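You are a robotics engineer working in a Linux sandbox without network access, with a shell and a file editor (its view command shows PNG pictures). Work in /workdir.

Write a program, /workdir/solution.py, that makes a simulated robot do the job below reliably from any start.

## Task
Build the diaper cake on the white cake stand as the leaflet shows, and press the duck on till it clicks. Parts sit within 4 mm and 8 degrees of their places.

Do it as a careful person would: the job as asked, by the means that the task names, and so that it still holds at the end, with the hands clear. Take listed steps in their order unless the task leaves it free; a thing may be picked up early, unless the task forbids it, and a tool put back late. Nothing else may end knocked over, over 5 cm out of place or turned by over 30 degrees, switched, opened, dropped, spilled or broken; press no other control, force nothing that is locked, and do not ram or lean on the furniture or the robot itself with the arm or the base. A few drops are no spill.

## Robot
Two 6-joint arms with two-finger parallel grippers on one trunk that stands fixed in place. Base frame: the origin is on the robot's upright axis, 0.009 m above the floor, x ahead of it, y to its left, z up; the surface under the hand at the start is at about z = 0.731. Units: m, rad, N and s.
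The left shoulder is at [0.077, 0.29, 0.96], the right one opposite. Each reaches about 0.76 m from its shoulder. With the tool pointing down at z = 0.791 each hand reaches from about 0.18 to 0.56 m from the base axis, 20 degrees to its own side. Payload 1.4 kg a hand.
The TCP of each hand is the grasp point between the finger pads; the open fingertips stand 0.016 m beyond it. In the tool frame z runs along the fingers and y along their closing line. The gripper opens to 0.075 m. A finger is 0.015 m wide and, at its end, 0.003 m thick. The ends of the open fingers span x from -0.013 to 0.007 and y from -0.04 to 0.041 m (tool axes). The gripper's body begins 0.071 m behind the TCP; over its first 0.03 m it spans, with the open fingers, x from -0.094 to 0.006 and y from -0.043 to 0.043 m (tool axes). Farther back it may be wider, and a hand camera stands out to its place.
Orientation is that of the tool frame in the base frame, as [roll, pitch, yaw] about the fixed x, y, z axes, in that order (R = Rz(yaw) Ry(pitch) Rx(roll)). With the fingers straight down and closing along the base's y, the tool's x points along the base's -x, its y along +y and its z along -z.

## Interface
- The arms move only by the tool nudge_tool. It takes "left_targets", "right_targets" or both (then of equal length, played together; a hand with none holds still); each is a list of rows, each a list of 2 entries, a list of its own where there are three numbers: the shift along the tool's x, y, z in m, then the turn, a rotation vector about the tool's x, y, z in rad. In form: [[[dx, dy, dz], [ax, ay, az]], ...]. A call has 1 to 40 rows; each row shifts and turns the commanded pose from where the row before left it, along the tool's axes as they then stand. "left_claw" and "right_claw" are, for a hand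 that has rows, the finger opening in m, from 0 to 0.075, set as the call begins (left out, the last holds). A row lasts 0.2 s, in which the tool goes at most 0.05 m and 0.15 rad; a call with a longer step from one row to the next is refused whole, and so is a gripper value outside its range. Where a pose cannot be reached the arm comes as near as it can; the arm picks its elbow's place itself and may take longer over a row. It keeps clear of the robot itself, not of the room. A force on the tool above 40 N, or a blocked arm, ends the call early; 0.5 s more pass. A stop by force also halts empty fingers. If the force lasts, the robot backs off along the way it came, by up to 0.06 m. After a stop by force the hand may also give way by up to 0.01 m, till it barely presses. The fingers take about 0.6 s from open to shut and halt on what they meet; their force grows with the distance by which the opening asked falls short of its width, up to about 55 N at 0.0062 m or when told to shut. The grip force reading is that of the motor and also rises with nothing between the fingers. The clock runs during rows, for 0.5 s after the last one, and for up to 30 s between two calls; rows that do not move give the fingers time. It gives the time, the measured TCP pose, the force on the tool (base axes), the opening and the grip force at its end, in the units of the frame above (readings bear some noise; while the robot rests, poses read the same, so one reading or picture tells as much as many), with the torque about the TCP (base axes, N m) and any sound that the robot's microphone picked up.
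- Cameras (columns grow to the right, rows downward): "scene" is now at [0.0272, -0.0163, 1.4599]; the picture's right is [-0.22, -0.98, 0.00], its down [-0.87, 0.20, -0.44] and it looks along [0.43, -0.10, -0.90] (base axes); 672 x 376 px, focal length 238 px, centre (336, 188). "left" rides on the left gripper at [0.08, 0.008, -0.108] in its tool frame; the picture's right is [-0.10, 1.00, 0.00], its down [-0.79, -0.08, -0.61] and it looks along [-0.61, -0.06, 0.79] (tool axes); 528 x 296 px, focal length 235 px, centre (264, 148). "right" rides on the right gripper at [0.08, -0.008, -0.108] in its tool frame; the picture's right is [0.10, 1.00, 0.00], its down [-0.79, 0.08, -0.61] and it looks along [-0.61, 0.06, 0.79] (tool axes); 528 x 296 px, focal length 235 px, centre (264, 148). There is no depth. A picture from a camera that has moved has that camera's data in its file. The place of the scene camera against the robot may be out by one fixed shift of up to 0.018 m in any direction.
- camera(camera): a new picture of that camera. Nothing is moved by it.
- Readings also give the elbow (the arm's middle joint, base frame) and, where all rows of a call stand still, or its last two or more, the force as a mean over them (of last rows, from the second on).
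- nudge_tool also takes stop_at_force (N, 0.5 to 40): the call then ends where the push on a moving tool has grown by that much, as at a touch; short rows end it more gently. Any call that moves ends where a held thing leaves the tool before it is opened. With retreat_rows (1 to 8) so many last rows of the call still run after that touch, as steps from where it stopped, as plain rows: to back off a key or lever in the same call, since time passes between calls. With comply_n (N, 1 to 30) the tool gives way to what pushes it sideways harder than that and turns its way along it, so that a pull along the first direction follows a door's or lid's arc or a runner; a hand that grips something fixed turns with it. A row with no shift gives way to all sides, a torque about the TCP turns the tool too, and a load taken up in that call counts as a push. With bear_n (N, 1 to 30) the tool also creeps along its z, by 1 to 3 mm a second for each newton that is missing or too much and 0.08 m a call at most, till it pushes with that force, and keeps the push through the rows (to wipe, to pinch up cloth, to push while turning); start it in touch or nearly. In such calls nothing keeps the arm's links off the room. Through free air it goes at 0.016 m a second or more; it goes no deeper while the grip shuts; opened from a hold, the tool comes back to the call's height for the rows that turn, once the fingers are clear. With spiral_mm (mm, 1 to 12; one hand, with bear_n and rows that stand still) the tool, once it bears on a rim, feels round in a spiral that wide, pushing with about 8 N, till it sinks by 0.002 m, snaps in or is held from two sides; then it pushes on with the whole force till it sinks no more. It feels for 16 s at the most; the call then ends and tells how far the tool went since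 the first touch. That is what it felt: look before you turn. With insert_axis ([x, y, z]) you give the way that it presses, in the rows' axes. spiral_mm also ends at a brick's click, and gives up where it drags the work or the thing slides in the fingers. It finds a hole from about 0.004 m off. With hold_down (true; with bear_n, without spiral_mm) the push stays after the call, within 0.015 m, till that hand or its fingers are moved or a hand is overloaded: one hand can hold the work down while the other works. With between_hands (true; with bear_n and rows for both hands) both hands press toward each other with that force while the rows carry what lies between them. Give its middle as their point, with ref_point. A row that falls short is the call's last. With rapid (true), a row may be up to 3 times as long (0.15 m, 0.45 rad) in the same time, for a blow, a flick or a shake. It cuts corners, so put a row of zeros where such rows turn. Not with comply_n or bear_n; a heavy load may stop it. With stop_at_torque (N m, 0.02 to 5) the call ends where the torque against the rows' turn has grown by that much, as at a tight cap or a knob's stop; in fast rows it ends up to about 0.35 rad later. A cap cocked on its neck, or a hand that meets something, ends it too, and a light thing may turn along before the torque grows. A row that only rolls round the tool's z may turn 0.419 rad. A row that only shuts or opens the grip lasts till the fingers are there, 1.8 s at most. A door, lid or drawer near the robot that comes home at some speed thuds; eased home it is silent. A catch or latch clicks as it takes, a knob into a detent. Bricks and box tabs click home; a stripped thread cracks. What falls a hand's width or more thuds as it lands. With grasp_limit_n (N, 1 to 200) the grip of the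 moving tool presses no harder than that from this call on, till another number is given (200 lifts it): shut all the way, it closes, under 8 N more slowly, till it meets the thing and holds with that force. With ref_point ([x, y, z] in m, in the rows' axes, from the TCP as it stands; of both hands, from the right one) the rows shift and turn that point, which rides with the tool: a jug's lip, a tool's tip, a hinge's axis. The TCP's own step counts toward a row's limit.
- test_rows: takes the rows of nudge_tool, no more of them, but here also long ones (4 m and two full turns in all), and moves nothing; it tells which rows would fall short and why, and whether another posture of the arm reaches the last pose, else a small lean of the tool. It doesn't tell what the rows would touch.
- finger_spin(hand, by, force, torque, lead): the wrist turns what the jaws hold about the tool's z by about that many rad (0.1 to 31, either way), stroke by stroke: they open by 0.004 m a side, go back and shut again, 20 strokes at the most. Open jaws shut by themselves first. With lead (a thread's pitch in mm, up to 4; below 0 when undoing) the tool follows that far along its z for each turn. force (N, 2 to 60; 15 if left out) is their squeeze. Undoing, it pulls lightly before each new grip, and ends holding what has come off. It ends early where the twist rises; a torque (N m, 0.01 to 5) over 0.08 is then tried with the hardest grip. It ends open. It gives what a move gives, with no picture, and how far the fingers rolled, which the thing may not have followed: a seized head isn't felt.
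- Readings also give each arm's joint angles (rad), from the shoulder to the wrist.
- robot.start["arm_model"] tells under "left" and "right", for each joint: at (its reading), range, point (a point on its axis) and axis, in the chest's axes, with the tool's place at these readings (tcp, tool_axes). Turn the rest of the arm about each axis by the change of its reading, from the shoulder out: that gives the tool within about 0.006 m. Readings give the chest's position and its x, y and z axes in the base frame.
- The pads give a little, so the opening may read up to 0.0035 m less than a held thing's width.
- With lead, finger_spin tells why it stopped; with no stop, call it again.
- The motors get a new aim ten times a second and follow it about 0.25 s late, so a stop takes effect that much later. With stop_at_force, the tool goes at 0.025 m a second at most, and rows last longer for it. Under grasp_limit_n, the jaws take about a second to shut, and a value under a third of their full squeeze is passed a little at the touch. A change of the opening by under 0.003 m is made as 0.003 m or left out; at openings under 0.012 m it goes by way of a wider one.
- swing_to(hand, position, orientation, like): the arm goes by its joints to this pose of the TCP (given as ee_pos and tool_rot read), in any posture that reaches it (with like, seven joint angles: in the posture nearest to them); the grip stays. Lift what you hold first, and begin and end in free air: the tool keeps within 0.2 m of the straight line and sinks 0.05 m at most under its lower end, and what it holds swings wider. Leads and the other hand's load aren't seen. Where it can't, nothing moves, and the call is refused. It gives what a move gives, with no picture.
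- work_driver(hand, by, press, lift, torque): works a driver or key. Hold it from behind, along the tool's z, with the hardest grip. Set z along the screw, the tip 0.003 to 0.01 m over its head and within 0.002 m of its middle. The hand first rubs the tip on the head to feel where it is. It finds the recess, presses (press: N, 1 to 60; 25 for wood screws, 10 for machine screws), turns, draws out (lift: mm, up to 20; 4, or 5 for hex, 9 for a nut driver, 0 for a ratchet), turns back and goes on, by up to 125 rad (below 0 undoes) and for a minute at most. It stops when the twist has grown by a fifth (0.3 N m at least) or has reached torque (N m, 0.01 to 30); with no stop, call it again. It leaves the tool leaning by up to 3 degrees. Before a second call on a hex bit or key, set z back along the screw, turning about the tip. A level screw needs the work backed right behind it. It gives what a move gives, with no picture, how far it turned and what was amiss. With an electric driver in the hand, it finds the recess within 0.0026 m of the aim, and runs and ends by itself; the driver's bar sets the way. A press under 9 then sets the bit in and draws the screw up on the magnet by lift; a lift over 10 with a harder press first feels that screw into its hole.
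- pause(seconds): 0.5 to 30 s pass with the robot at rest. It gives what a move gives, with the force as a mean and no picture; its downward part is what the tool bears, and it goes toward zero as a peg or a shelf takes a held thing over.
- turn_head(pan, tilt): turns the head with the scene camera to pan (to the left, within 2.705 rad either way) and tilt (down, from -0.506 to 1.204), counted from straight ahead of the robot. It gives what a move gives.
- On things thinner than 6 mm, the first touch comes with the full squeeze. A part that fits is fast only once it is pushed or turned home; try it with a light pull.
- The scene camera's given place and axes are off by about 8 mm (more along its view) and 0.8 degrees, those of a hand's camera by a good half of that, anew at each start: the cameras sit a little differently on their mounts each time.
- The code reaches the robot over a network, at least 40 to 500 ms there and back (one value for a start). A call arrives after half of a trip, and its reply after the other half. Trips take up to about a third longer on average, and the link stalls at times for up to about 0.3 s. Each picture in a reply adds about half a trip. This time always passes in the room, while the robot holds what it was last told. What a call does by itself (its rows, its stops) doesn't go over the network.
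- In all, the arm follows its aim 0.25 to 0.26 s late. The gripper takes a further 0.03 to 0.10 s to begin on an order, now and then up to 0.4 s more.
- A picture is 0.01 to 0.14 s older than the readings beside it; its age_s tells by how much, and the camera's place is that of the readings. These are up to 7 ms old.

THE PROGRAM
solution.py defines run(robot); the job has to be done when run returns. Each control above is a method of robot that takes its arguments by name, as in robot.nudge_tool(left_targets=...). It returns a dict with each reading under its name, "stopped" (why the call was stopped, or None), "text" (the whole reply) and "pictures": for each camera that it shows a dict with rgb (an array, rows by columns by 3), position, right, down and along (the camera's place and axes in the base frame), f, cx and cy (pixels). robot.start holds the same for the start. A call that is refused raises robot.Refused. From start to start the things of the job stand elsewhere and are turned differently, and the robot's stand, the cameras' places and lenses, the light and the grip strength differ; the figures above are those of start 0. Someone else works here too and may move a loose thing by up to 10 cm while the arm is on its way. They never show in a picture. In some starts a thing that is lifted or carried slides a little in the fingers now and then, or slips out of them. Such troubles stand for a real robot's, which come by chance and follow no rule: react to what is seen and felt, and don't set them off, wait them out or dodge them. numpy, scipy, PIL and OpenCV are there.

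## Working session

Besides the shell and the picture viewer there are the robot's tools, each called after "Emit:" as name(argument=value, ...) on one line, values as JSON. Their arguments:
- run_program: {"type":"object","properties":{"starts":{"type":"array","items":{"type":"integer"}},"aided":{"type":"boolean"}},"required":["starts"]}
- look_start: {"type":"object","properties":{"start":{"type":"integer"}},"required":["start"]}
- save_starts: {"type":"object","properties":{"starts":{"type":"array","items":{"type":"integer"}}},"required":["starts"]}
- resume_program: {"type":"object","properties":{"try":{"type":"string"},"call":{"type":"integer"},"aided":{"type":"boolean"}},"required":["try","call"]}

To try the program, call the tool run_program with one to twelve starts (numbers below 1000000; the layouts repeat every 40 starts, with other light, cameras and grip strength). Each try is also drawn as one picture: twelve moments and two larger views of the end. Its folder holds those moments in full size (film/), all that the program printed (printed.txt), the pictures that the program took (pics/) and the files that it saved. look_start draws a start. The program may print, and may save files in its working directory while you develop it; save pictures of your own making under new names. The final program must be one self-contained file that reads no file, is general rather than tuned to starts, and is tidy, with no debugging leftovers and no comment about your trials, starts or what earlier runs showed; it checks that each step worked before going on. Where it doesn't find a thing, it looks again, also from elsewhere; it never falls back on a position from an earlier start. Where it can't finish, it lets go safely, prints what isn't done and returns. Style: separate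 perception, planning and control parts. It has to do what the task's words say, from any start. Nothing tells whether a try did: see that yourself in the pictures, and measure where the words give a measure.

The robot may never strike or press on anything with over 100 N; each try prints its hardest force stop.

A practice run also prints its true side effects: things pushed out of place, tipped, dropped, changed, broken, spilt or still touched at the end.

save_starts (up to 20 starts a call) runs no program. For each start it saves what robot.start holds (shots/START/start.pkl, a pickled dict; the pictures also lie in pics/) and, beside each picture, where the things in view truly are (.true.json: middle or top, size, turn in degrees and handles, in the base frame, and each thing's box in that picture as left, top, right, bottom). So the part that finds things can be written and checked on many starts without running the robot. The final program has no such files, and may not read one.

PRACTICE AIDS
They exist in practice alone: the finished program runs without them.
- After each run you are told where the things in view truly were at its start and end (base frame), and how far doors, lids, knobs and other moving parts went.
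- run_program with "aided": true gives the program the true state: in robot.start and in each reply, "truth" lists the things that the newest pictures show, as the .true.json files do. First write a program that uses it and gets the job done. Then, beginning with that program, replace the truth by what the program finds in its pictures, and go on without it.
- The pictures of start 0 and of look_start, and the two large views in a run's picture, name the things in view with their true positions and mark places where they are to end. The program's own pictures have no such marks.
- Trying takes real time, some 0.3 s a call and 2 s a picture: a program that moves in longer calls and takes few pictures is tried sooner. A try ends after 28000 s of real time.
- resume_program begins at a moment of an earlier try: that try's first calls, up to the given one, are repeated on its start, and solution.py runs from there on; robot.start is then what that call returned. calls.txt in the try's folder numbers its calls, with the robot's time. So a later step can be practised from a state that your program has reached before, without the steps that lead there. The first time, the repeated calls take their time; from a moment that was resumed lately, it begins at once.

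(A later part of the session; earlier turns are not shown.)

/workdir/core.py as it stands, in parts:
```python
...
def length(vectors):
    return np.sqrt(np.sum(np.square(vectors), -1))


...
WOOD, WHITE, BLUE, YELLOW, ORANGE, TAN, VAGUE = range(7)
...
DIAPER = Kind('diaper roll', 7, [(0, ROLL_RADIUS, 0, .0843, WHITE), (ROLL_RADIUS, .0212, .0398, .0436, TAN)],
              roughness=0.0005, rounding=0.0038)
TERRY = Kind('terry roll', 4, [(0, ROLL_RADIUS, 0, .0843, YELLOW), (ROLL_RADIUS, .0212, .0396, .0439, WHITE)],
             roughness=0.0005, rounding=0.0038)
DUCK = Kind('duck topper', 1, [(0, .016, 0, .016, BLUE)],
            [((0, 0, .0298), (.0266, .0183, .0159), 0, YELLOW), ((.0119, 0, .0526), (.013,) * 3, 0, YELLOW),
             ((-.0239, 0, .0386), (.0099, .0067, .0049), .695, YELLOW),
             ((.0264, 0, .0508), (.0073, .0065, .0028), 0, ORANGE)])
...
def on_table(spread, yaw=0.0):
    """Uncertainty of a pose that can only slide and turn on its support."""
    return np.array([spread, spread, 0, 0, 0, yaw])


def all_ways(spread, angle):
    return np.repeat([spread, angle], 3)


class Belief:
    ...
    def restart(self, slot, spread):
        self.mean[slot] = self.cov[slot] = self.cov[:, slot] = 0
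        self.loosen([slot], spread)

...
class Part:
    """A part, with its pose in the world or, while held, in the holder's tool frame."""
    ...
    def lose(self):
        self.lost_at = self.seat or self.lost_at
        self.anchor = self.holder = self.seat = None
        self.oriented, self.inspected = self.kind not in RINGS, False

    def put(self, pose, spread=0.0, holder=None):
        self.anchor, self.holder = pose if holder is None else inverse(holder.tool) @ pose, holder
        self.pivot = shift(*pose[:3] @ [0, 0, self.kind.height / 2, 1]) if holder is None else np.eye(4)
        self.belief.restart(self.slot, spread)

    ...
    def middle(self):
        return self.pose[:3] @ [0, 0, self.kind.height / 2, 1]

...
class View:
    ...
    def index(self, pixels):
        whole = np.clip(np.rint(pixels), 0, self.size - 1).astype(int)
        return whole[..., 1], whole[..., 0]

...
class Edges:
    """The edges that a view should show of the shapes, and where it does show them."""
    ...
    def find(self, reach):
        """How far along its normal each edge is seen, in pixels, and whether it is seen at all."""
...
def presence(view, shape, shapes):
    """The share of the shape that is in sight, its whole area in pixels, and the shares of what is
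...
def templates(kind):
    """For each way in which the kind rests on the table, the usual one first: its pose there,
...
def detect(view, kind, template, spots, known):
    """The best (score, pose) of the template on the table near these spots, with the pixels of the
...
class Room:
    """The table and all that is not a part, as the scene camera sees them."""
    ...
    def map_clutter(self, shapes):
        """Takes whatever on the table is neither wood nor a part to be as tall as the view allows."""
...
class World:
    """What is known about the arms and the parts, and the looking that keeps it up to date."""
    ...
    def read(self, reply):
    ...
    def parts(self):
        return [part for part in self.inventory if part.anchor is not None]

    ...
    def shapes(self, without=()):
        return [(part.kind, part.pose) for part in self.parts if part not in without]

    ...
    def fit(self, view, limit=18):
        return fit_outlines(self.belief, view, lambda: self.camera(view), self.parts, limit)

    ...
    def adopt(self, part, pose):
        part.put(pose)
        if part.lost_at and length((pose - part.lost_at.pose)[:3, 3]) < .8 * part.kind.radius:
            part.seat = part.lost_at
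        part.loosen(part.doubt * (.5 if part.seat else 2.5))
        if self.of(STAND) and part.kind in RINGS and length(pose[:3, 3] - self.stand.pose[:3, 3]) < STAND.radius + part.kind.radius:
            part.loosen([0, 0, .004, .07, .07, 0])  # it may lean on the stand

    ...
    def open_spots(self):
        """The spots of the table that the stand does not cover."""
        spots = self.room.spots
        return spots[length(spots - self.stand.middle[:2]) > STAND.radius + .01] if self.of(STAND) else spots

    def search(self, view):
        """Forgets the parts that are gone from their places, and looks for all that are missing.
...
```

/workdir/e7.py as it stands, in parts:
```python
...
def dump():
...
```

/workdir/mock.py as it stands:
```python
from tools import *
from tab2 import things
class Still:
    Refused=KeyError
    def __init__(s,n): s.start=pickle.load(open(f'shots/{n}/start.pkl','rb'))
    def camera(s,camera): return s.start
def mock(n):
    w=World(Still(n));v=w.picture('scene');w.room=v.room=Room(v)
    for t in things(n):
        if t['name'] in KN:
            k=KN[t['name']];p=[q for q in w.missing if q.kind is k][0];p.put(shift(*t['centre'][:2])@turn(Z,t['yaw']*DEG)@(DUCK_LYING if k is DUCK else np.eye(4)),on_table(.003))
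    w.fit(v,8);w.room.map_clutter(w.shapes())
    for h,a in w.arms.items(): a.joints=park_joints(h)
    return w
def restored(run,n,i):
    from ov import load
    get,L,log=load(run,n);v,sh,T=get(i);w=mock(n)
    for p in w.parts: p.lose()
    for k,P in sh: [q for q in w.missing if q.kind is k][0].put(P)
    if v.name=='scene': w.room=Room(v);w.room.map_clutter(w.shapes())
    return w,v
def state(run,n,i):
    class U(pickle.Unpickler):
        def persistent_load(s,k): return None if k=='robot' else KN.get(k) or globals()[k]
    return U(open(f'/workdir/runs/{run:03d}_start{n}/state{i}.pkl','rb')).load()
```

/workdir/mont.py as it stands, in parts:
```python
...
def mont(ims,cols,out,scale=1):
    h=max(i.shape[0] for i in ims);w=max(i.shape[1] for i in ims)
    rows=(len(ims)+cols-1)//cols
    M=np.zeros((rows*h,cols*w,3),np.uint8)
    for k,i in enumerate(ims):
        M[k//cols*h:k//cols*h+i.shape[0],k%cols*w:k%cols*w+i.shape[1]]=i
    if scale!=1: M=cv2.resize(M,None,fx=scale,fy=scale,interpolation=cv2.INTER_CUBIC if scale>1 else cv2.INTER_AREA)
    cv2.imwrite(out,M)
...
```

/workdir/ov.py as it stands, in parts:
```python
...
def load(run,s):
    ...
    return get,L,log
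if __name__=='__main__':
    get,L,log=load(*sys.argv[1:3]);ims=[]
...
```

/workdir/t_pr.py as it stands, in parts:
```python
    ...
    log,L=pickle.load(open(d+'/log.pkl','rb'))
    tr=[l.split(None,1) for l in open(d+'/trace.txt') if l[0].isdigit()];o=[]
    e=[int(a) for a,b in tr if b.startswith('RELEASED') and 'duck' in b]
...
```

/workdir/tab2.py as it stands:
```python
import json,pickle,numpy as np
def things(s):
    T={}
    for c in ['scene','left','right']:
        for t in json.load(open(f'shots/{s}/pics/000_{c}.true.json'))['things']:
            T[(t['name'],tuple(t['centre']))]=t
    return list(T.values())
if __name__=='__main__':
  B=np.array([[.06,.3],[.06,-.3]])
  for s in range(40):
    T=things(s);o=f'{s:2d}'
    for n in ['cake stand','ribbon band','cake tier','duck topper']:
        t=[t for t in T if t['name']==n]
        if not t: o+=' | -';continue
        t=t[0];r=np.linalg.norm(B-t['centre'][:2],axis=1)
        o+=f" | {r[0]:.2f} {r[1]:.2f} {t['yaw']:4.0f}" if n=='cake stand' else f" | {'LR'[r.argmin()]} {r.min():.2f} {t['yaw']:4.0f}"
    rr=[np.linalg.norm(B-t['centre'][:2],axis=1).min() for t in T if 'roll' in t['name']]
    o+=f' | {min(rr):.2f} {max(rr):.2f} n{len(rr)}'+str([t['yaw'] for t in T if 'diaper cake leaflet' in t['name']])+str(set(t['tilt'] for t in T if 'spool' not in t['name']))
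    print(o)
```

```bash
cd /workdir && sed -n 1,400p src/p0_model.py | grep -n "" | sed -n 95,215p
```

```text
95:
96:def round_angles(count):
97:    return np.arange(count) * 2 * np.pi / count
98:
99:
100:def circle(radius, z, angles):
101:    return np.stack(np.broadcast_arrays(radius * np.cos(angles), radius * np.sin(angles), z), -1)
102:
103:
104:def grid(*axes):
105:    return np.stack(np.meshgrid(*axes, indexing='ij'), -1).reshape(-1, len(axes)).astype(float)
106:
107:
108:def pointing(yaw, pitch):
109:    """Tool orientation with a level closing line; pitch swings the fingers from down to ahead."""
110:    return turn(Z, yaw) @ turn(Y, np.pi - pitch)
111:
112:
113:# ---- The arms ----
114:
115:TABLE_HEIGHT = 0.738  # nominal; the cameras find the true one
116:JOINT_AXES = (Z, Y, Y, Y, X, Z)
117:LINKS = shift(*np.array([[.02, 0, 0], [0, 0, .264], [-.06, 0, .245], [0, 0, .074], [0, 0, 0],
118:                         [.044, 0, .1663]]).T)
119:JOINT_LOW = np.array([-2.0, -1.5, 0.34, -1.53, -1.5, -2.05])
120:JOINT_HIGH = np.array([2.0, 2.05, 3.0, 1.53, 1.5, 2.05])
121:WIDE_OPEN = 0.075
122:
123:
124:def link_frames(joints):
125:    """The frames of the six joints and of the tool, from the shoulder."""
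126:    frames, pose = [], np.eye(4)
127:    for i, axis in enumerate(JOINT_AXES):
128:        frames.append(pose @ turn(axis, joints[..., i]))
129:        pose = frames[-1] @ LINKS[i]
130:    return np.stack(frames + [pose], -3)
131:
132:
133:def solve_joints(tool):
134:    """Joint angles for tool poses given from the shoulder; too far a pose gives a straight elbow."""
135:    wrist = (tool @ inverse(LINKS[5]))[..., :3, 3]
136:    swing = heading(wrist)
137:    local = turn(Z, -swing) @ tool
138:    slope = np.arctan2(local[..., 0, 2], local[..., 2, 2]) % (2 * np.pi)
139:    out = length(wrist[..., :2]) - LINKS[0, X, 3] - LINKS[3, Z, 3] * np.sin(slope)
140:    up = wrist[..., 2] - LINKS[3, Z, 3] * np.cos(slope)
141:    upper, fore = length(LINKS[1:3, :3, 3])
142:    bend = np.arccos(np.clip((out ** 2 + up ** 2 - upper ** 2 - fore ** 2) / (2 * upper * fore), -1, 1))
143:    shoulder = np.arctan2(out, up) - np.arctan2(fore * np.sin(bend), upper + fore * np.cos(bend))
144:    elbow = bend - np.arctan2(LINKS[2, X, 3], LINKS[2, Z, 3])
145:    return np.stack([swing, shoulder, elbow, slope - shoulder - elbow,
146:                     np.arcsin(np.clip(-local[..., 1, 2], -1, 1)),
147:                     np.arctan2(local[..., 1, 0], local[..., 1, 1])], -1)
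148:
149:
150:def joint_room(joints):
151:    """How far the nearest joint is from its limit; negative beyond it. A nearly straight elbow
152:    counts by the little reach that it has left."""
153:    room = np.minimum(joints - JOINT_LOW, JOINT_HIGH - joints).min(-1)
154:    bend = joints[..., 2] - JOINT_LOW[2]
155:    return np.minimum(room, .45 * bend * (abs(bend) + .25))
156:
157:
158:def ball_row(start, end, radius, count):
159:    return np.c_[np.linspace(start, end, count), np.full(count, radius)]
160:
161:
162:def finger_balls():
163:    """One finger as balls (x, y, z, radius) in the tool frame, with its pad at y = 0."""
164:    rows = []
165:    for z in (.0145, .011, .007, .003, -.002, -.007, -.013, -.019, -.026, -.034, -.043, -.053):
166:        radius = np.interp(z, (-.055, -.046, -.014, .013), (.0233, .0195, .0065, .003)) / 2
167:        back = np.interp(z, (-.058, -.044, .0134, .016), (-.085, -.0573, -.009, -.005)) + radius
168:        front = .0072 - radius
169:        count = int((front - back) / max(.005, radius)) + 2
170:        rows.append(ball_row((back, radius, z), (front, radius, z), radius, count))
171:    corners = [[.004, .0205, -.055, .004], [.0045, .0168, -.046, .0035], [.0045, .0105, -.03, .003]]
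172:    return np.vstack(rows + [corners, ball_row((-.082, .019, -.057), (-.052, .018, -.052), .009, 4)])
173:
174:
175:FINGER_BALLS = finger_balls()
176:PALM_BALLS = np.vstack([ball_row((x, -.031, -.075), (x, .031, -.075), .014, 5)
177:                        for x in np.linspace(-.082, -.006, 6)])
178:CAMERA_BALLS = np.vstack([ball_row((-.01, 0, -.118), (.07, 0, -.118), .008, 9),
179:                          ball_row((.087, -.008, -.118), (.087, .008, -.118), .016, 2)])
180:MOTOR_BALLS = np.vstack([ball_row((-.044, 0, -.11), (-.044, 0, -.185), .034, 4),
181:                         ball_row((-.086, -.012, -.103), (-.086, .012, -.103), .02, 2)])
182:LINK_BALLS = {1: ball_row((0, 0, .1), (0, 0, .264), .042, 5),
183:              2: ball_row((-.06, 0, .01), (-.06, 0, .245), .036, 7),
184:              3: ball_row((-.065, 0, .02), (-.065, 0, .074), .038, 2)}
185:SHELF_BALLS = grid(np.linspace(-.08, .155, 20), np.linspace(-.432, .432, 40), [-.094], [.004])  # z from the shoulders
186:
187:
188:def body_distance(points):
189:    """How far points are from the robot's shelf, shoulders and mast, beyond the room it keeps there."""
190:    x, y, z = points[..., X], abs(points[..., Y]), points[..., Z]
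191:    shelf = length(np.maximum(np.stack([x - .145, y - .42, z - .1], -1), 0)) - .026
192:    shoulder = np.hypot(np.maximum(np.hypot(x - .06, y - .3) - .05, 0), np.maximum(z - .22, 0)) - .028
193:    return np.minimum(np.minimum(shelf, shoulder), np.hypot(x + .02, y) - .105)
194:
195:
196:def hand_pieces(gap):
197:    """The hand as groups of balls in the tool frame: two fingers, palm, motor, camera."""
198:    finger = FINGER_BALLS + [0, gap / 2, 0, 0]
199:    return [finger, finger * [1, -1, 1, 1], PALM_BALLS, MOTOR_BALLS, CAMERA_BALLS]
200:
201:
202:# ---- The parts ----
203:
204:WOOD, WHITE, BLUE, YELLOW, ORANGE, TAN, VAGUE = range(7)
205:PLATE_TOP, DISC_TOP, HUB_TOP, DOWEL_TOP, PEG_TOP = 0.016, 0.021, 0.066, 0.197, 0.210
206:ROLL_RADIUS, ROLL_HEIGHT = 0.021, 0.085
207:TIER_FLOOR = 0.004
208:
209:
210:class Kind:
211:    """A part's shape: tubes (inner radius, outer radius, bottom, top, colour) about its z axis
212:    and eggs (centre, half axes, tilt about y, colour). VAGUE pieces give no outline."""
213:
214:    def __init__(self, name, count, tubes, eggs=(), roughness=0.0003, rounding=0.0):
215:        self.name, self.count, self.tubes = name, count, tubes
```

```bash
cd /workdir && sed -n 215,290p src/p0_model.py && cat > t_sc.py <<'E'
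import glob,cv2,numpy as np,mont,sys
ims=[]
for s in range(int(sys.argv[1]),int(sys.argv[2])):
    ds=sorted(glob.glob(f'runs/0[12]?_start{s}'))
    fs=sorted(glob.glob(ds[-1]+'/pics/*scene.png'),key=lambda f:int(f.split('/')[-1].split('_')[0]))
    im=cv2.imread(fs[1])[50:300].copy();cv2.putText(im,str(s),(5,20),0,.6,(0,0,255),2);ims.append(im)
mont.mont(ims,3,'v/a.png')
E
python t_sc.py 0 21
```

```text
        self.name, self.count, self.tubes = name, count, tubes
        self.roughness, self.rounding = roughness, rounding
        self.eggs = [(shift(*centre) @ turn(Y, tilt), np.array(half), colour)
                     for centre, half, tilt, colour in eggs]
        self.radius = max([tube[1] for tube in tubes] + [abs(c[X]) + h[X] for c, h, _, _ in eggs])
        self.height = max([tube[3] for tube in tubes] + [c[Z] + h[Z] for c, h, _, _ in eggs])
        self.size = np.hypot(self.radius, self.height / 2)

    def distance(self, points):
        """Signed distance from the shape of points given in its frame."""
        across, up = np.hypot(points[..., X], points[..., Y]), points[..., Z]
        nearest = np.full(up.shape, np.inf)
        for inner, outer, bottom, top, _ in self.tubes:
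            a = np.maximum(across - outer, inner - across) if inner else across - outer
            b = np.maximum(up - top, bottom - up)
            nearest = np.minimum(nearest, np.where((a > 0) & (b > 0), np.hypot(a, b), np.maximum(a, b)))
        for frame, half, _ in self.eggs:
            unit = carry(inverse(frame), points) / half + 1e-9
            nearest = np.minimum(nearest, length(unit) * (length(unit) - 1) / length(unit / half))
        return nearest


STAND = Kind('cake stand', 1, [(0, .0999, .001, .014, WHITE), (0, .097, .014, PLATE_TOP, WHITE),
                               (0, .07, PLATE_TOP, DISC_TOP, WHITE),
                               (0, .0276, DISC_TOP, .0578, TAN), (0, .025, .0578, HUB_TOP, VAGUE),
                               (0, .008, HUB_TOP, DOWEL_TOP, TAN), (0, .0049, DOWEL_TOP, .2087, TAN)])
BAND = Kind('ribbon band', 1, [(.0728, .0757, 0, .0457, WHITE), (.0757, .0759, .0048, .04, BLUE)])
TIER = Kind('cake tier', 1, [(.0085, .0602, .001, TIER_FLOOR, WHITE), (.0538, .0566, TIER_FLOOR, .0433, WHITE),
                             (.0566, .0568, .0079, .0391, BLUE)])
DIAPER = Kind('diaper roll', 7, [(0, ROLL_RADIUS, 0, .0843, WHITE), (ROLL_RADIUS, .0212, .0398, .0436, TAN)],
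              roughness=0.0005, rounding=0.0038)
TERRY = Kind('terry roll', 4, [(0, ROLL_RADIUS, 0, .0843, YELLOW), (ROLL_RADIUS, .0212, .0396, .0439, WHITE)],
             roughness=0.0005, rounding=0.0038)
DUCK = Kind('duck topper', 1, [(0, .016, 0, .016, BLUE)],
            [((0, 0, .0298), (.0266, .0183, .0159), 0, YELLOW), ((.0119, 0, .0526), (.013,) * 3, 0, YELLOW),
             ((-.0239, 0, .0386), (.0099, .0067, .0049), .695, YELLOW),
             ((.0264, 0, .0508), (.0073, .0065, .0028), 0, ORANGE)])
KINDS = (STAND, BAND, TIER, DUCK, TERRY, DIAPER)
ROLLS, RINGS, PEGGED = (DIAPER, TERRY), (BAND, TIER), (TIER, DUCK)
BOW = -90 * DEG  # where a ring has its bow, in its own frame
# A bow's half width, how far it stands out, the height of its middle and the half height of its ends.
BOW_SIZES = {BAND: (.02575, .003, .02575, .008), TIER: (.0192, .00225, .0265, .006)}

# How things rest on the table when they are not upright.
DUCK_LYING = shift(0, .029, .026) @ turn(Y, -4.6 * DEG) @ turn(X, 106 * DEG)
ROLL_LYING = shift(-ROLL_HEIGHT / 2, 0, ROLL_RADIUS) @ turn(Y, 90 * DEG)
```

View /workdir/v/a.png

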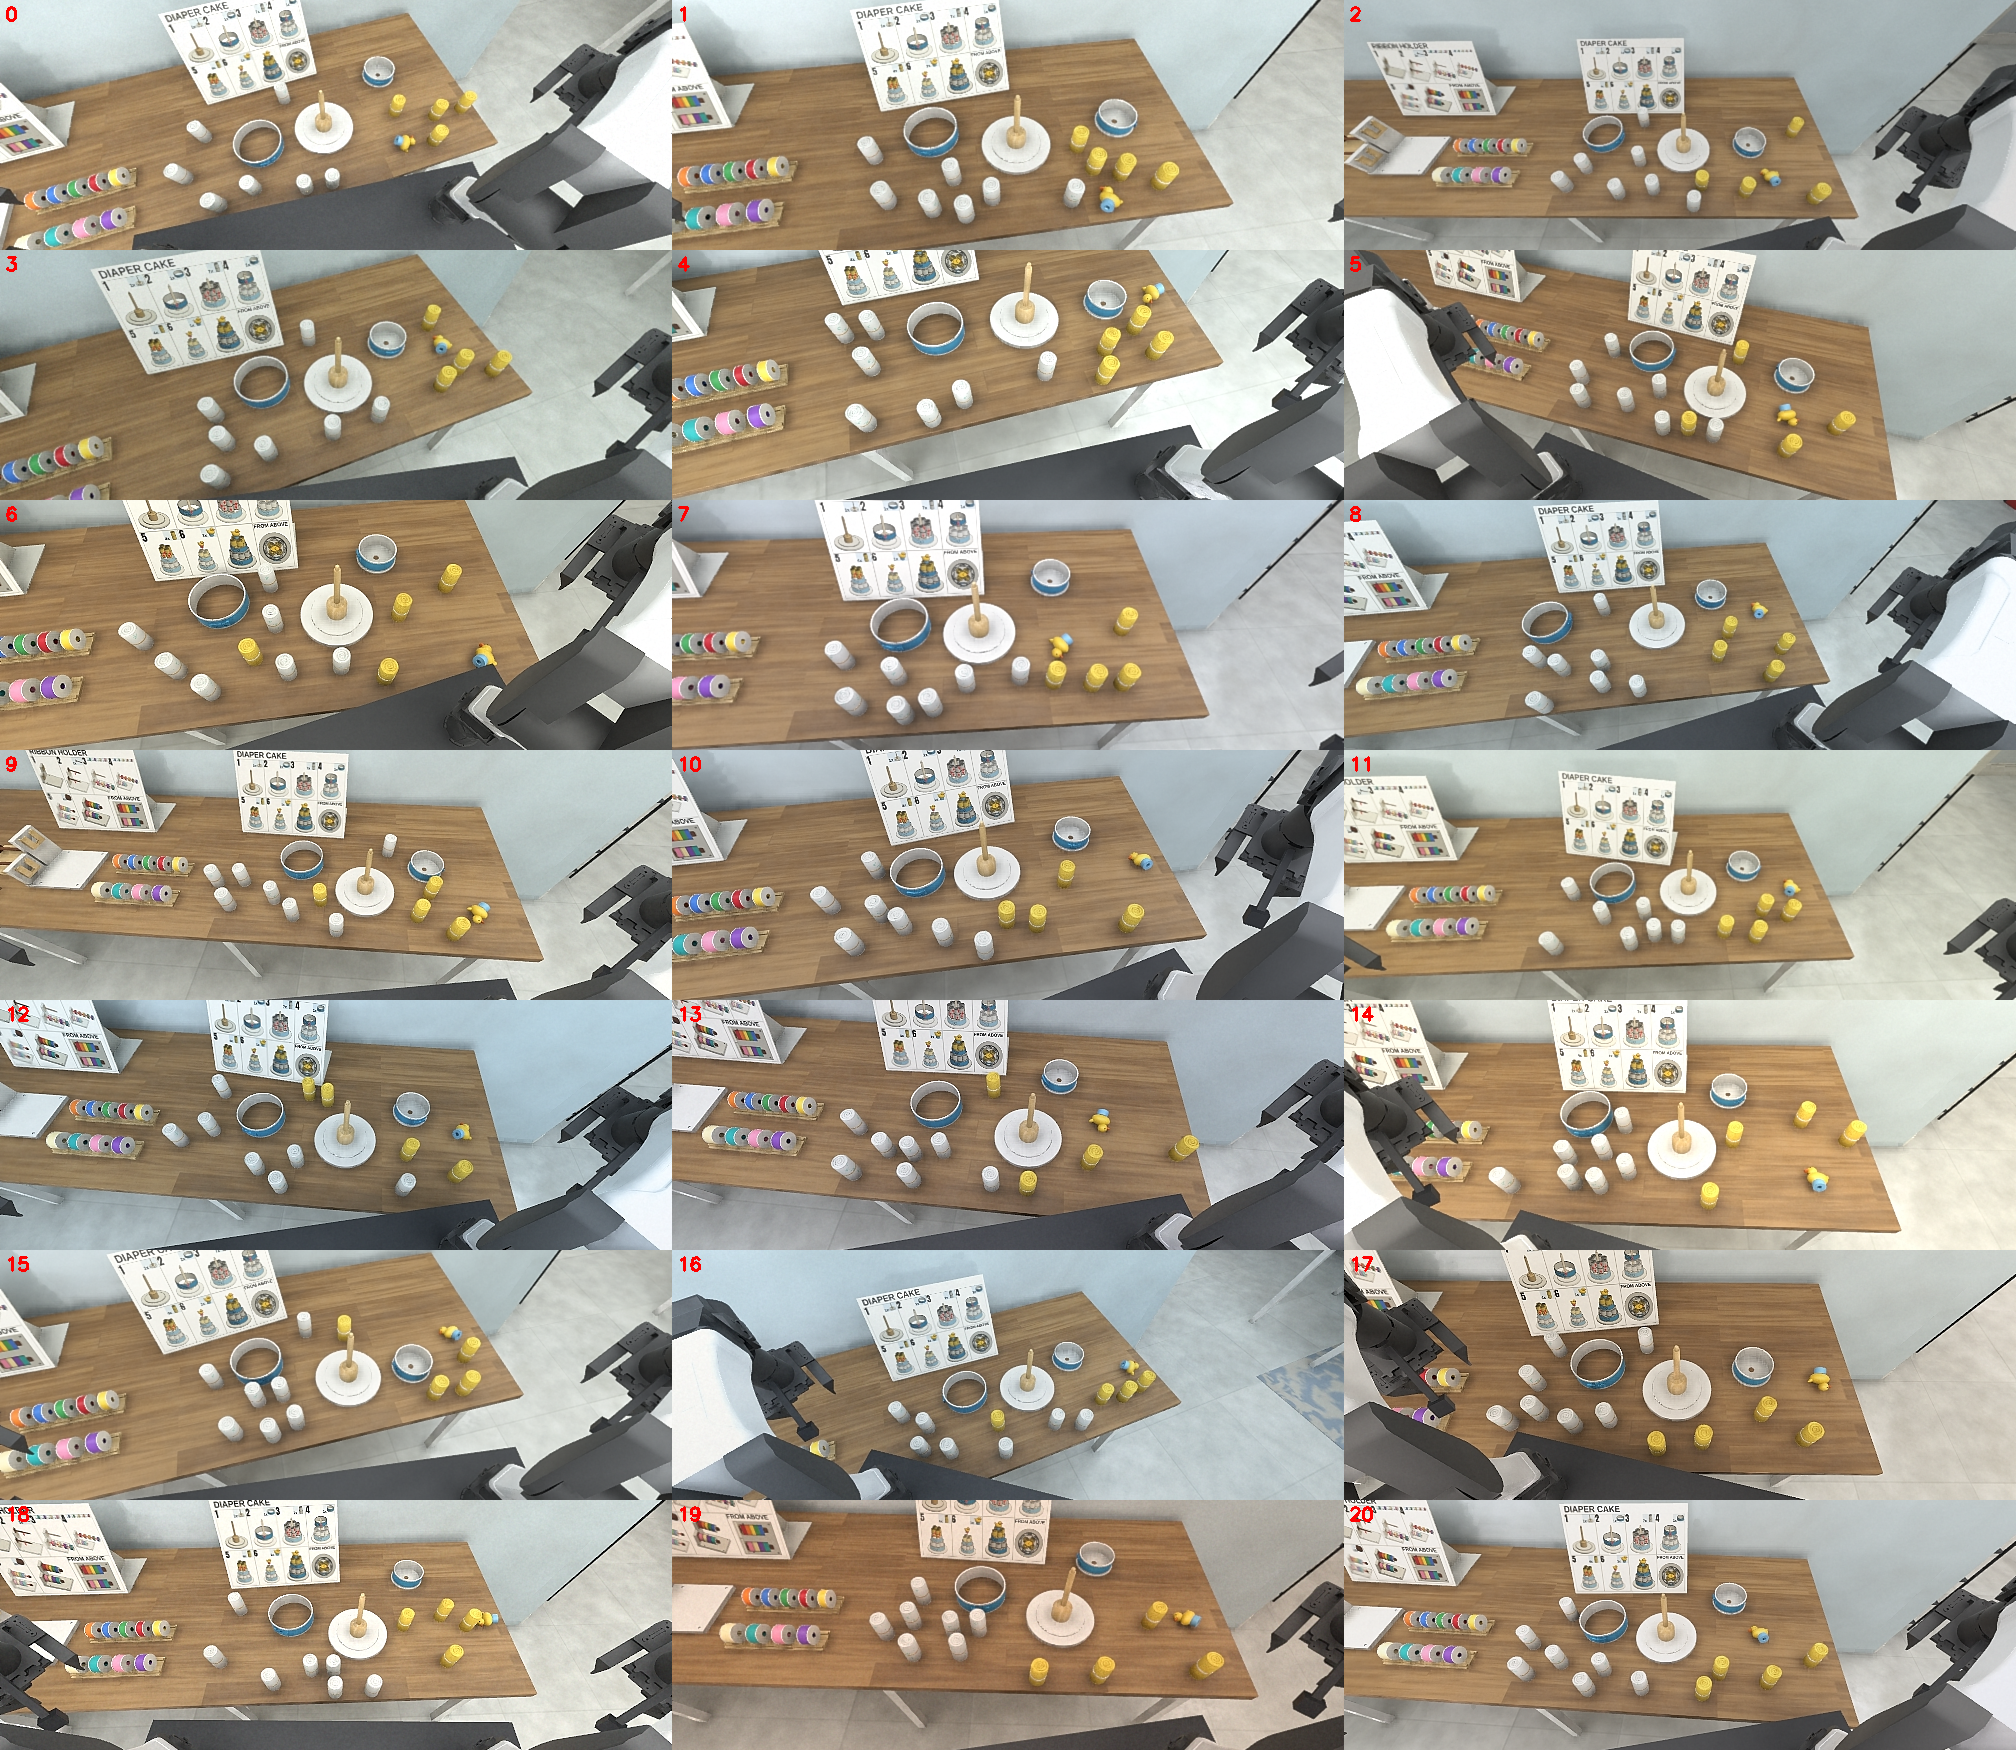

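```bash
cd /workdir && cat > t_det3.py <<'E'
from ov import *
from mock import Still
def world_at(get,L,s,i,drop=lambda k,P:False):
    j=max(k for k in L if k<=i and L[k][0]=='scene' and k in SURV)
    v0,sh0,_=get(j);v0.told_pose=v0.pose
    v,sh,T=get(i);v.told_pose=v.pose;nm=v.name
    if nm!='scene': v.name='x'
    w=World(Still(s));w.room=v.room=v0.room=Room(v0);w.belief.cov*=.01
    for k,P in sh:
        if not drop(k,P): [q for q in w.missing if q.kind is k][0].put(P,on_table(.002))
    w.room.map_clutter([x for x in sh0 if not drop(*x)]+w.shapes())
    return w,v,v0
if __name__=='__main__':
    get,L,log=load(23,2);SURV=[11,352]
    for i in (11,23,28,33,36,352,354,356):
        w,v,v0=world_at(get,L,2,i,lambda k,P:k is DIAPER and P[1,3]>.4)
        b=w.bears_out
        def bo(view,part,pose):
            before=w.belief.state;w.adopt(part,pose);r=w.fit(view,10)[part];P=part.pose
            print('    cand',part.kind.name,part.middle,'up' if P[2,2]>.9 else 'ly',np.array(r),np.array(presence(view,(part.kind,P),w.shapes())),'scene',np.array(presence(v0,(part.kind,P),w.shapes())))
            w.belief.state=before;part.lose();return b(view,part,pose)
        w.bears_out=bo
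        import core;d=core.detect
        def dd(*a):
            r=d(*a);print('   det',a[1].name,round(r[0],2),r[1][:3,3]);return r
        core.detect=dd;print(i);h=w.search(v);core.detect=d;print('  hunches',np.round(h,2).tolist(),[p.kind.name for p in w.missing])
E
python t_det3.py | grep -v -E "duck t|terry r"
```

```text
11
   det diaper roll 0.48 [ 0.68 -0.01  0.  ]
   det diaper roll 0.48 [ 0.68 -0.01  0.  ]
   det diaper roll 0.86 [0.56 0.59 0.02]
   det diaper roll 0.48 [ 0.68 -0.01  0.  ]
   det diaper roll 0.53 [ 0.22 -0.64  0.02]
   det diaper roll 0.48 [ 0.68 -0.01  0.  ]
   det diaper roll 0.51 [ 0.75 -0.02  0.02]
23
   det diaper roll 0.34 [ 0.74 -0.09  0.  ]
   det diaper roll 0.34 [ 0.74 -0.09  0.  ]
   det diaper roll 0.42 [ 0.76 -0.12  0.02]
    cand diaper roll [ 0.76 -0.08  0.04] up [0. 0.] [   0.65 2470.59    0.98    0.01] scene [  1.   181.39   1.     0.  ]
    cand diaper roll [ 0.75 -0.08  0.02] ly [0. 0.] [   0.91 2186.36    0.99    0.  ] scene [  1.   182.36   0.93   0.  ]
   det diaper roll 0.3 [ 0.2  -0.37  0.  ]
   det diaper roll 0.44 [ 0.88 -0.09  0.02]
    cand diaper roll [ 0.18 -0.39  0.04] up [9.   0.77] [   0.7 3285.6    1.     0. ] scene [  0.47 361.08   0.06   0.94]
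    cand diaper roll [ 0.85 -0.08  0.02] ly [0. 0.] [   0.47 1621.74    0.99    0.  ] scene [  1.   155.84   1.     0.  ]
   det diaper roll 0.3 [ 0.2  -0.37  0.  ]
   det diaper roll 0.44 [ 0.74 -0.04  0.02]
    cand diaper roll [ 0.18 -0.39  0.04] up [9.   0.77] [   0.7 3285.6    1.     0. ] scene [  0.47 361.08   0.06   0.94]
    cand diaper roll [ 0.71 -0.01  0.02] ly [3. 1.] [   0.6  2625.8     0.75    0.25] scene [  1.   199.05   0.87   0.07]
28
   det diaper roll 0.41 [0.56 0.51 0.  ]
   det diaper roll 0.41 [0.56 0.51 0.  ]
   det diaper roll 0.36 [0.61 0.5  0.02]
    cand diaper roll [0.56 0.53 0.04] up [17.    0.74] [   1.   1412.68    0.62    0.22] scene [  1.   361.     0.59   0.4 ]
    cand diaper roll [0.57 0.51 0.02] ly [37.    0.53] [   0.92 2197.9     0.48    0.42] scene [  1.   351.59   0.56   0.43]
   det diaper roll 0.27 [0.57 0.62 0.  ]
   det diaper roll 0.2 [0.45 0.71 0.02]
    cand diaper roll [0.57 0.61 0.04] up [7.   0.71] [   1.   1943.09    0.37    0.58] scene [  1.   388.02   0.49   0.42]
   det diaper roll 0.29 [0.54 0.51 0.  ]
   det diaper roll 0.2 [0.45 0.71 0.02]
    cand diaper roll [0.56 0.53 0.04] up [17.    0.73] [   1.   1414.94    0.63    0.22] scene [  1.   361.07   0.59   0.4 ]
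  hunches [[0.56, 0.51], [0.57, 0.62]] ['diaper roll']
33
   det diaper roll 0.41 [0.69 0.   0.  ]
   det diaper roll 0.41 [0.69 0.   0.  ]
   det diaper roll 0.5 [ 0.79 -0.18  0.02]
    cand diaper roll [0.7  0.   0.04] up [14.  1.] [   1.   2519.81    0.97    0.01] scene [  1.   195.51   0.96   0.04]
    cand diaper roll [ 0.77 -0.17  0.02] ly [10.    0.88] [   1.   2261.24    0.99    0.  ] scene [  1.   168.83   0.98   0.01]
   det diaper roll 0.41 [0.69 0.   0.  ]
   det diaper roll 0.55 [ 0.79 -0.12  0.02]
    cand diaper roll [0.7  0.   0.04] up [14.  1.] [   1.   2519.81    0.97    0.01] scene [  1.   195.51   0.96   0.04]
    cand diaper roll [ 0.77 -0.09  0.02] ly [0. 0.] [   0.89 1944.95    0.85    0.04] scene [  1.   183.91   0.84   0.07]
   det diaper roll 0.41 [0.69 0.   0.  ]
   det diaper roll 0.5 [ 0.76 -0.03  0.02]
    cand diaper roll [0.7  0.   0.04] up [14.  1.] [   1.   2519.81    0.97    0.01] scene [  1.   195.51   0.96   0.04]
    cand diaper roll [ 0.71 -0.02  0.02] ly [24.    0.58] [   1.   2391.18    0.75    0.24] scene [  1.   201.68   0.86   0.13]
  hunches [[0.76, -0.08], [0.75, -0.16], [0.73, -0.01]] ['diaper roll']
36
   det diaper roll 0.46 [0.92 0.64 0.  ]
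   det diaper roll 0.46 [0.92 0.64 0.  ]
   det diaper roll 0.58 [0.58 0.59 0.02]
    cand diaper roll [0.92 0.65 0.04] up [0. 0.] [  0.97 701.4    0.98   0.01] scene [  1.   243.12   0.99   0.  ]
    cand diaper roll [0.58 0.55 0.02] ly [45.    0.87] [   0.84 4940.67    0.84    0.06] scene [  1.   339.08   0.59   0.4 ]
  hunches [] []
352
   det diaper roll 0.48 [0.69 0.   0.  ]
   det diaper roll 0.48 [0.69 0.   0.  ]
   det diaper roll 0.95 [0.65 0.76 0.02]
   det diaper roll 0.48 [0.69 0.   0.  ]
   det diaper roll 0.95 [0.56 0.47 0.02]
   det diaper roll 0.48 [0.69 0.   0.  ]
   det diaper roll 0.51 [0.89 0.21 0.02]
  hunches [[0.61, 0.74], [0.54, 0.44], [0.85, 0.21]] ['diaper roll']
354
   det diaper roll 0.47 [0.66 0.83 0.  ]
   det diaper roll 0.47 [0.66 0.83 0.  ]
   det diaper roll 0.77 [0.67 0.75 0.02]
    cand diaper roll [0.66 0.83 0.04] up [9. 1.] [   0.94 1223.8     0.98    0.02] scene [  1.   436.53   0.91   0.09]
    cand diaper roll [0.6  0.71 0.02] ly [29.    0.45] [   1.   1949.55    0.58    0.3 ] scene [  1.   361.68   0.66   0.14]
   det diaper roll 0.47 [0.66 0.83 0.  ]
   det diaper roll 0.58 [0.62 0.87 0.02]
    cand diaper roll [0.66 0.83 0.04] up [9. 1.] [   0.94 1223.8     0.98    0.02] scene [  1.   436.53   0.91   0.09]
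    cand diaper roll [0.65 0.86 0.02] ly [19.    0.98] [   0.74 1069.58    0.98    0.01] scene [  1.   364.96   0.77   0.22]
   det diaper roll 0.49 [0.72 0.88 0.  ]
   det diaper roll 0.63 [0.77 0.79 0.02]
    cand diaper roll [0.75 0.92 0.04] up [7. 1.] [  0.87 752.7    1.     0.  ] scene [  1.   398.99   1.     0.  ]
    cand diaper roll [0.71 0.81 0.02] ly [9. 1.] [  1.   958.17   0.99   0.01] scene [  1.   381.07   0.92   0.08]
  hunches [[0.63, 0.73], [0.72, 0.79], [0.64, 0.83]] ['diaper roll']
356
   det diaper roll 0.94 [0.54 0.45 0.  ]
  hunches [] []
```

```bash
cd /workdir && cat > t_det4.py <<'E'
"""features of true and false candidates"""
from ov import *
from mock import Still
import re
def feats(w,view,v0,part,pose):
    before=w.belief.state;w.adopt(part,pose);n,share=w.fit(view,10)[part];P=part.pose;sh=w.shapes();idx=w.parts.index(part)
    E=Edges(view,sh);enc=m=0;raw=0
    if len(E.owner):
        off,seen=E.find(np.full(len(E.owner),2.5));own=(E.owner==idx)&E.bold&(E.colours.min(1)==WOOD);ok=own&seen&(abs(off)<1.6)
        out=E.normals*(1-2*E.front)[:,None];m=ok.sum();enc=1-length(out[ok].sum(0))/max(m,1);raw=m/max(own.sum(),1)
    a=presence(view,(part.kind,P),sh);b=presence(v0,(part.kind,P),sh);mid=part.middle
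    w.belief.state=before;view.pose=w.camera(view)[0];part.lose()
    return dict(n=n,share=share,m=m,enc=enc,raw=raw,sight=a[0],area=a[1],match=a[2],ssight=b[0],smatch=b[2],mid=mid,up=P[2,2]>.9)
def job(d):
    run,s=int(d[5:8]),int(d.split('start')[1]);R=[]
    try: get,L,log=load(run,s)
    except Exception as e: return R
    first=int(re.search(r'^(\d+) PICK',open(d+'/trace.txt').read(),re.M).group(1))
    v0=get(min(L))[0];ids=[i for i in L if i<=first and L[i][0]!='scene'];shF=get(ids[-1])[1]
    for i in [min(L)]+ids[:8]:
        v,sh,T=get(i);v.told_pose=v.pose;sc=v.name=='scene';v.name='x'
        sh=[x for x in shF if not (x[0] is DIAPER and x[1][2,2]<.9)]
        w=World(Still(s));w.room=v.room=v0.room=Room(v0)
        for k,P in sh: [q for q in w.missing if q.kind is k][0].put(P,on_table(.001))
        w.fit(v,8);v.told_pose=v.pose;w.belief.restart(w.head_slot,all_ways(.001,.002))
        if sc: v0=v
        for kind in (DIAPER,TERRY,DUCK):
            extra=Part(w.belief,kind);w.inventory.append(extra)
            for ti,t in enumerate(templates(kind)):
                known=w.shapes()
                for _ in range(2):
                    score,pose=detect(v,kind,t,w.open_spots(),known)
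                    if score<.2: break
                    known.append((kind,pose));R.append(dict(run=run,s=s,i=i,sc=sc,kind=kind.name,ti=ti,true=False,score=score,**feats(w,v,v0,extra,pose)))
            w.inventory.remove(extra)
        vis=[p for p in w.parts if p.kind in (DIAPER,TERRY,DUCK) and presence(v,(p.kind,p.pose),w.shapes())[0]>.7]
        vis.sort(key=lambda p:-p.middle[0]+abs(p.middle[1])*.3)
        for p in vis[:2]+[p for p in vis[2:] if p.kind is DUCK]:
            P,mid=p.pose,p.middle;p.lose();sp=w.open_spots();sp=sp[length(sp-mid[:2])<.04]
            for ti,t in enumerate(templates(p.kind)):
                score,pose=detect(v,p.kind,t,sp,w.shapes())
                if score>0: 
                    f=feats(w,v,v0,p,pose);R.append(dict(run=run,s=s,i=i,sc=sc,kind=p.kind.name,ti=ti,true=True,right=bool(abs(pose[2,:3]-P[2,:3]).max()<.5),err=length(f['mid']-mid),dist=length(v.eye-mid),score=score,**f))
            p.put(P,on_table(.001))
    return R
if __name__=='__main__':
    from multiprocessing import Pool
    ds=sorted(glob.glob('runs/02[0-3]_*'))
    with Pool(2) as pool: R=sum(pool.map(job,ds,1),[])
    pickle.dump(R,open('det4.pkl','wb'));print(len(R))
E
OMP_NUM_THREADS=1 OPENBLAS_NUM_THREADS=1 timeout 3000 python t_det4.py 2>&1 | tail
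```

```text
Traceback (most recent call last):
  File "/workdir/t_det4.py", line 49, in <module>
    with Pool(2) as pool: R=sum(pool.map(job,ds,1),[])
                                ~~~~~~~~^^^^^^^^^^
AttributeError: 'NoneType' object has no attribute 'group'
```

```bash
cd /workdir && sed -i "s|    first=int(re.search|    if 'PICK' not in open(d+'/trace.txt').read(): return R\n    first=int(re.search|" t_det4.py && time OMP_NUM_THREADS=1 OPENBLAS_NUM_THREADS=1 timeout 3000 python t_det4.py 2>&1 | tail -5
cat > t_det5.py <<'E'
import pickle,numpy as np
np.set_printoptions(precision=2,suppress=True,linewidth=200)
R=pickle.load(open('det4.pkl','rb'))
def show(r): print('   ',r['run'],r['s'],r['i'],r['kind'][:5],r['ti'],r['mid'],' '.join(f'{k} {r[k]:.2f}' for k in 'score n share m enc raw sight match ssight smatch'.split()))
for kind in ('diaper roll','terry roll','duck topper'):
  for sc in (True,False):
    T=[r for r in R if r['kind']==kind and r['sc']==sc and r['true'] and r['right'] and r['err']<.01 and (sc or r['dist']<.5)]
    W=[r for r in R if r['kind']==kind and r['sc']==sc and r['true'] and not r['right']]
    F=[r for r in R if r['kind']==kind and r['sc']==sc and not r['true']]
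    print(kind,'scene' if sc else 'hand',len(T),len(W),len(F))
    for k in 'score n share m enc raw match smatch'.split():
        print(f'  {k:7}',np.percentile([r[k] for r in T],[0,1,5,25,50]),'| false',np.percentile([r[k] for r in F] or [0],[50,90,99,100]))
E
python t_det5.py
```

```text
3546
diaper roll scene 51 51 188
  score   [0.57 0.57 0.71 0.92 0.98] | false [0.5  0.81 0.87 0.88]
  n       [19.  20.  24.5 47.  53. ] | false [38. 41. 46. 47.]
  share   [0.82 0.85 0.91 0.99 1.  ] | false [0.78 0.86 0.97 1.  ]
  m       [16.  17.  21.5 47.  53. ] | false [27.   38.   42.52 46.  ]
  enc     [0.43 0.45 0.72 0.92 0.98] | false [0.69 0.92 0.97 0.98]
  raw     [0.58 0.63 0.79 0.99 1.  ] | false [0.58 0.69 0.92 1.  ]
  match   [0.94 0.94 0.94 0.96 0.97] | false [0.92 0.99 1.   1.  ]
  smatch  [0.94 0.94 0.94 0.96 0.97] | false [0.92 0.99 1.   1.  ]
diaper roll hand 238 327 1202
  score   [0.2  0.22 0.36 0.6  0.89] | false [0.39 0.59 0.77 0.93]
  n       [19.   23.11 31.85 42.   52.  ] | false [19. 32. 45. 75.]
  share   [0.87 0.89 0.94 0.99 1.  ] | false [0.72 1.   1.   1.  ]
  m       [17.   21.85 30.   41.   51.5 ] | false [13. 23. 32. 61.]
  enc     [0.37 0.45 0.55 0.73 0.88] | false [0.22 0.71 1.   1.  ]
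  raw     [0.67 0.76 0.86 0.97 1.  ] | false [0.46 1.   1.   1.  ]
  match   [0.85 0.88 0.9  0.93 0.95] | false [0.97 1.   1.   1.  ]
  smatch  [0.9  0.93 0.94 0.96 0.97] | false [0.93 0.99 1.   1.  ]
terry roll scene 29 29 0
  score   [0.42 0.43 0.52 0.98 0.99] | false [0. 0. 0. 0.]
  n       [27.   28.12 33.   39.   49.  ] | false [0. 0. 0. 0.]
  share   [0.9  0.9  0.91 0.95 0.96] | false [0. 0. 0. 0.]
  m       [27.   28.12 33.   37.   48.  ] | false [0. 0. 0. 0.]
  enc     [0.79 0.8  0.83 0.89 0.95] | false [0. 0. 0. 0.]
  raw     [0.92 0.92 0.93 0.96 0.98] | false [0. 0. 0. 0.]
  match   [0.8  0.8  0.81 0.81 0.83] | false [0. 0. 0. 0.]
  smatch  [0.8  0.8  0.81 0.81 0.83] | false [0. 0. 0. 0.]
terry roll hand 117 167 16
  score   [0.47 0.57 0.6  0.81 0.96] | false [0.23 0.28 0.3  0.3 ]
  n       [31.   33.48 39.8  47.   55.  ] | false [27.  36.  47.5 49. ]
  share   [0.67 0.84 0.88 0.92 0.95] | false [0.54 0.78 0.84 0.85]
  m       [18.   28.16 33.   43.   51.  ] | false [ 8.   13.   14.85 15.  ]
  enc     [0.35 0.38 0.45 0.74 0.93] | false [0.33 1.   1.   1.  ]
  raw     [0.62 0.86 0.88 0.91 0.95] | false [0.5  0.65 0.95 1.  ]
  match   [0.79 0.8  0.82 0.86 0.87] | false [0.52 0.6  0.65 0.65]
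  smatch  [0.68 0.74 0.79 0.81 0.84] | false [0.05 0.15 0.2  0.2 ]
duck topper scene 47 94 151
  score   [0.48 0.57 0.75 0.85 0.89] | false [0.25 0.75 0.83 0.84]
  n       [50.   51.84 60.3  63.   66.  ] | false [55. 59. 62. 63.]
  share   [0.87 0.87 0.87 0.92 0.94] | false [0.38 0.67 0.72 0.74]
  m       [40.   42.76 46.   50.   54.  ] | false [23.  31.  35.5 37. ]
  enc     [0.74 0.8  0.88 0.94 0.95] | false [0.77 0.91 0.97 0.97]
  raw     [0.85 0.86 0.88 0.92 0.97] | false [0.52 0.74 0.84 0.86]
  match   [0.72 0.73 0.75 0.81 0.84] | false [0.34 0.5  0.57 0.57]
  smatch  [0.72 0.73 0.75 0.81 0.84] | false [0.34 0.5  0.57 0.57]
duck topper hand 91 272 292
  score   [0.47 0.79 0.86 0.97 0.99] | false [0.34 0.5  0.64 0.85]
  n       [55.  56.8 65.5 74.5 87. ] | false [55.   70.   80.09 83.  ]
  share   [0.92 0.94 0.95 0.97 0.98] | false [0.37 0.56 0.81 0.84]
  m       [40.  45.4 52.5 62.  74. ] | false [11.   21.   31.09 34.  ]
  enc     [0.77 0.77 0.86 0.95 0.97] | false [0.42 0.81 1.   1.  ]
  raw     [0.95 0.95 0.96 0.98 0.99] | false [0.38 0.67 0.89 1.  ]
  match   [0.87 0.87 0.89 0.92 0.93] | false [0.5  0.67 0.73 0.75]
  smatch  [0.72 0.73 0.76 0.82 0.84] | false [0.01 0.21 0.35 0.37]
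real	4m40.187s
user	9m10.306s
sys	0m4.028s
```

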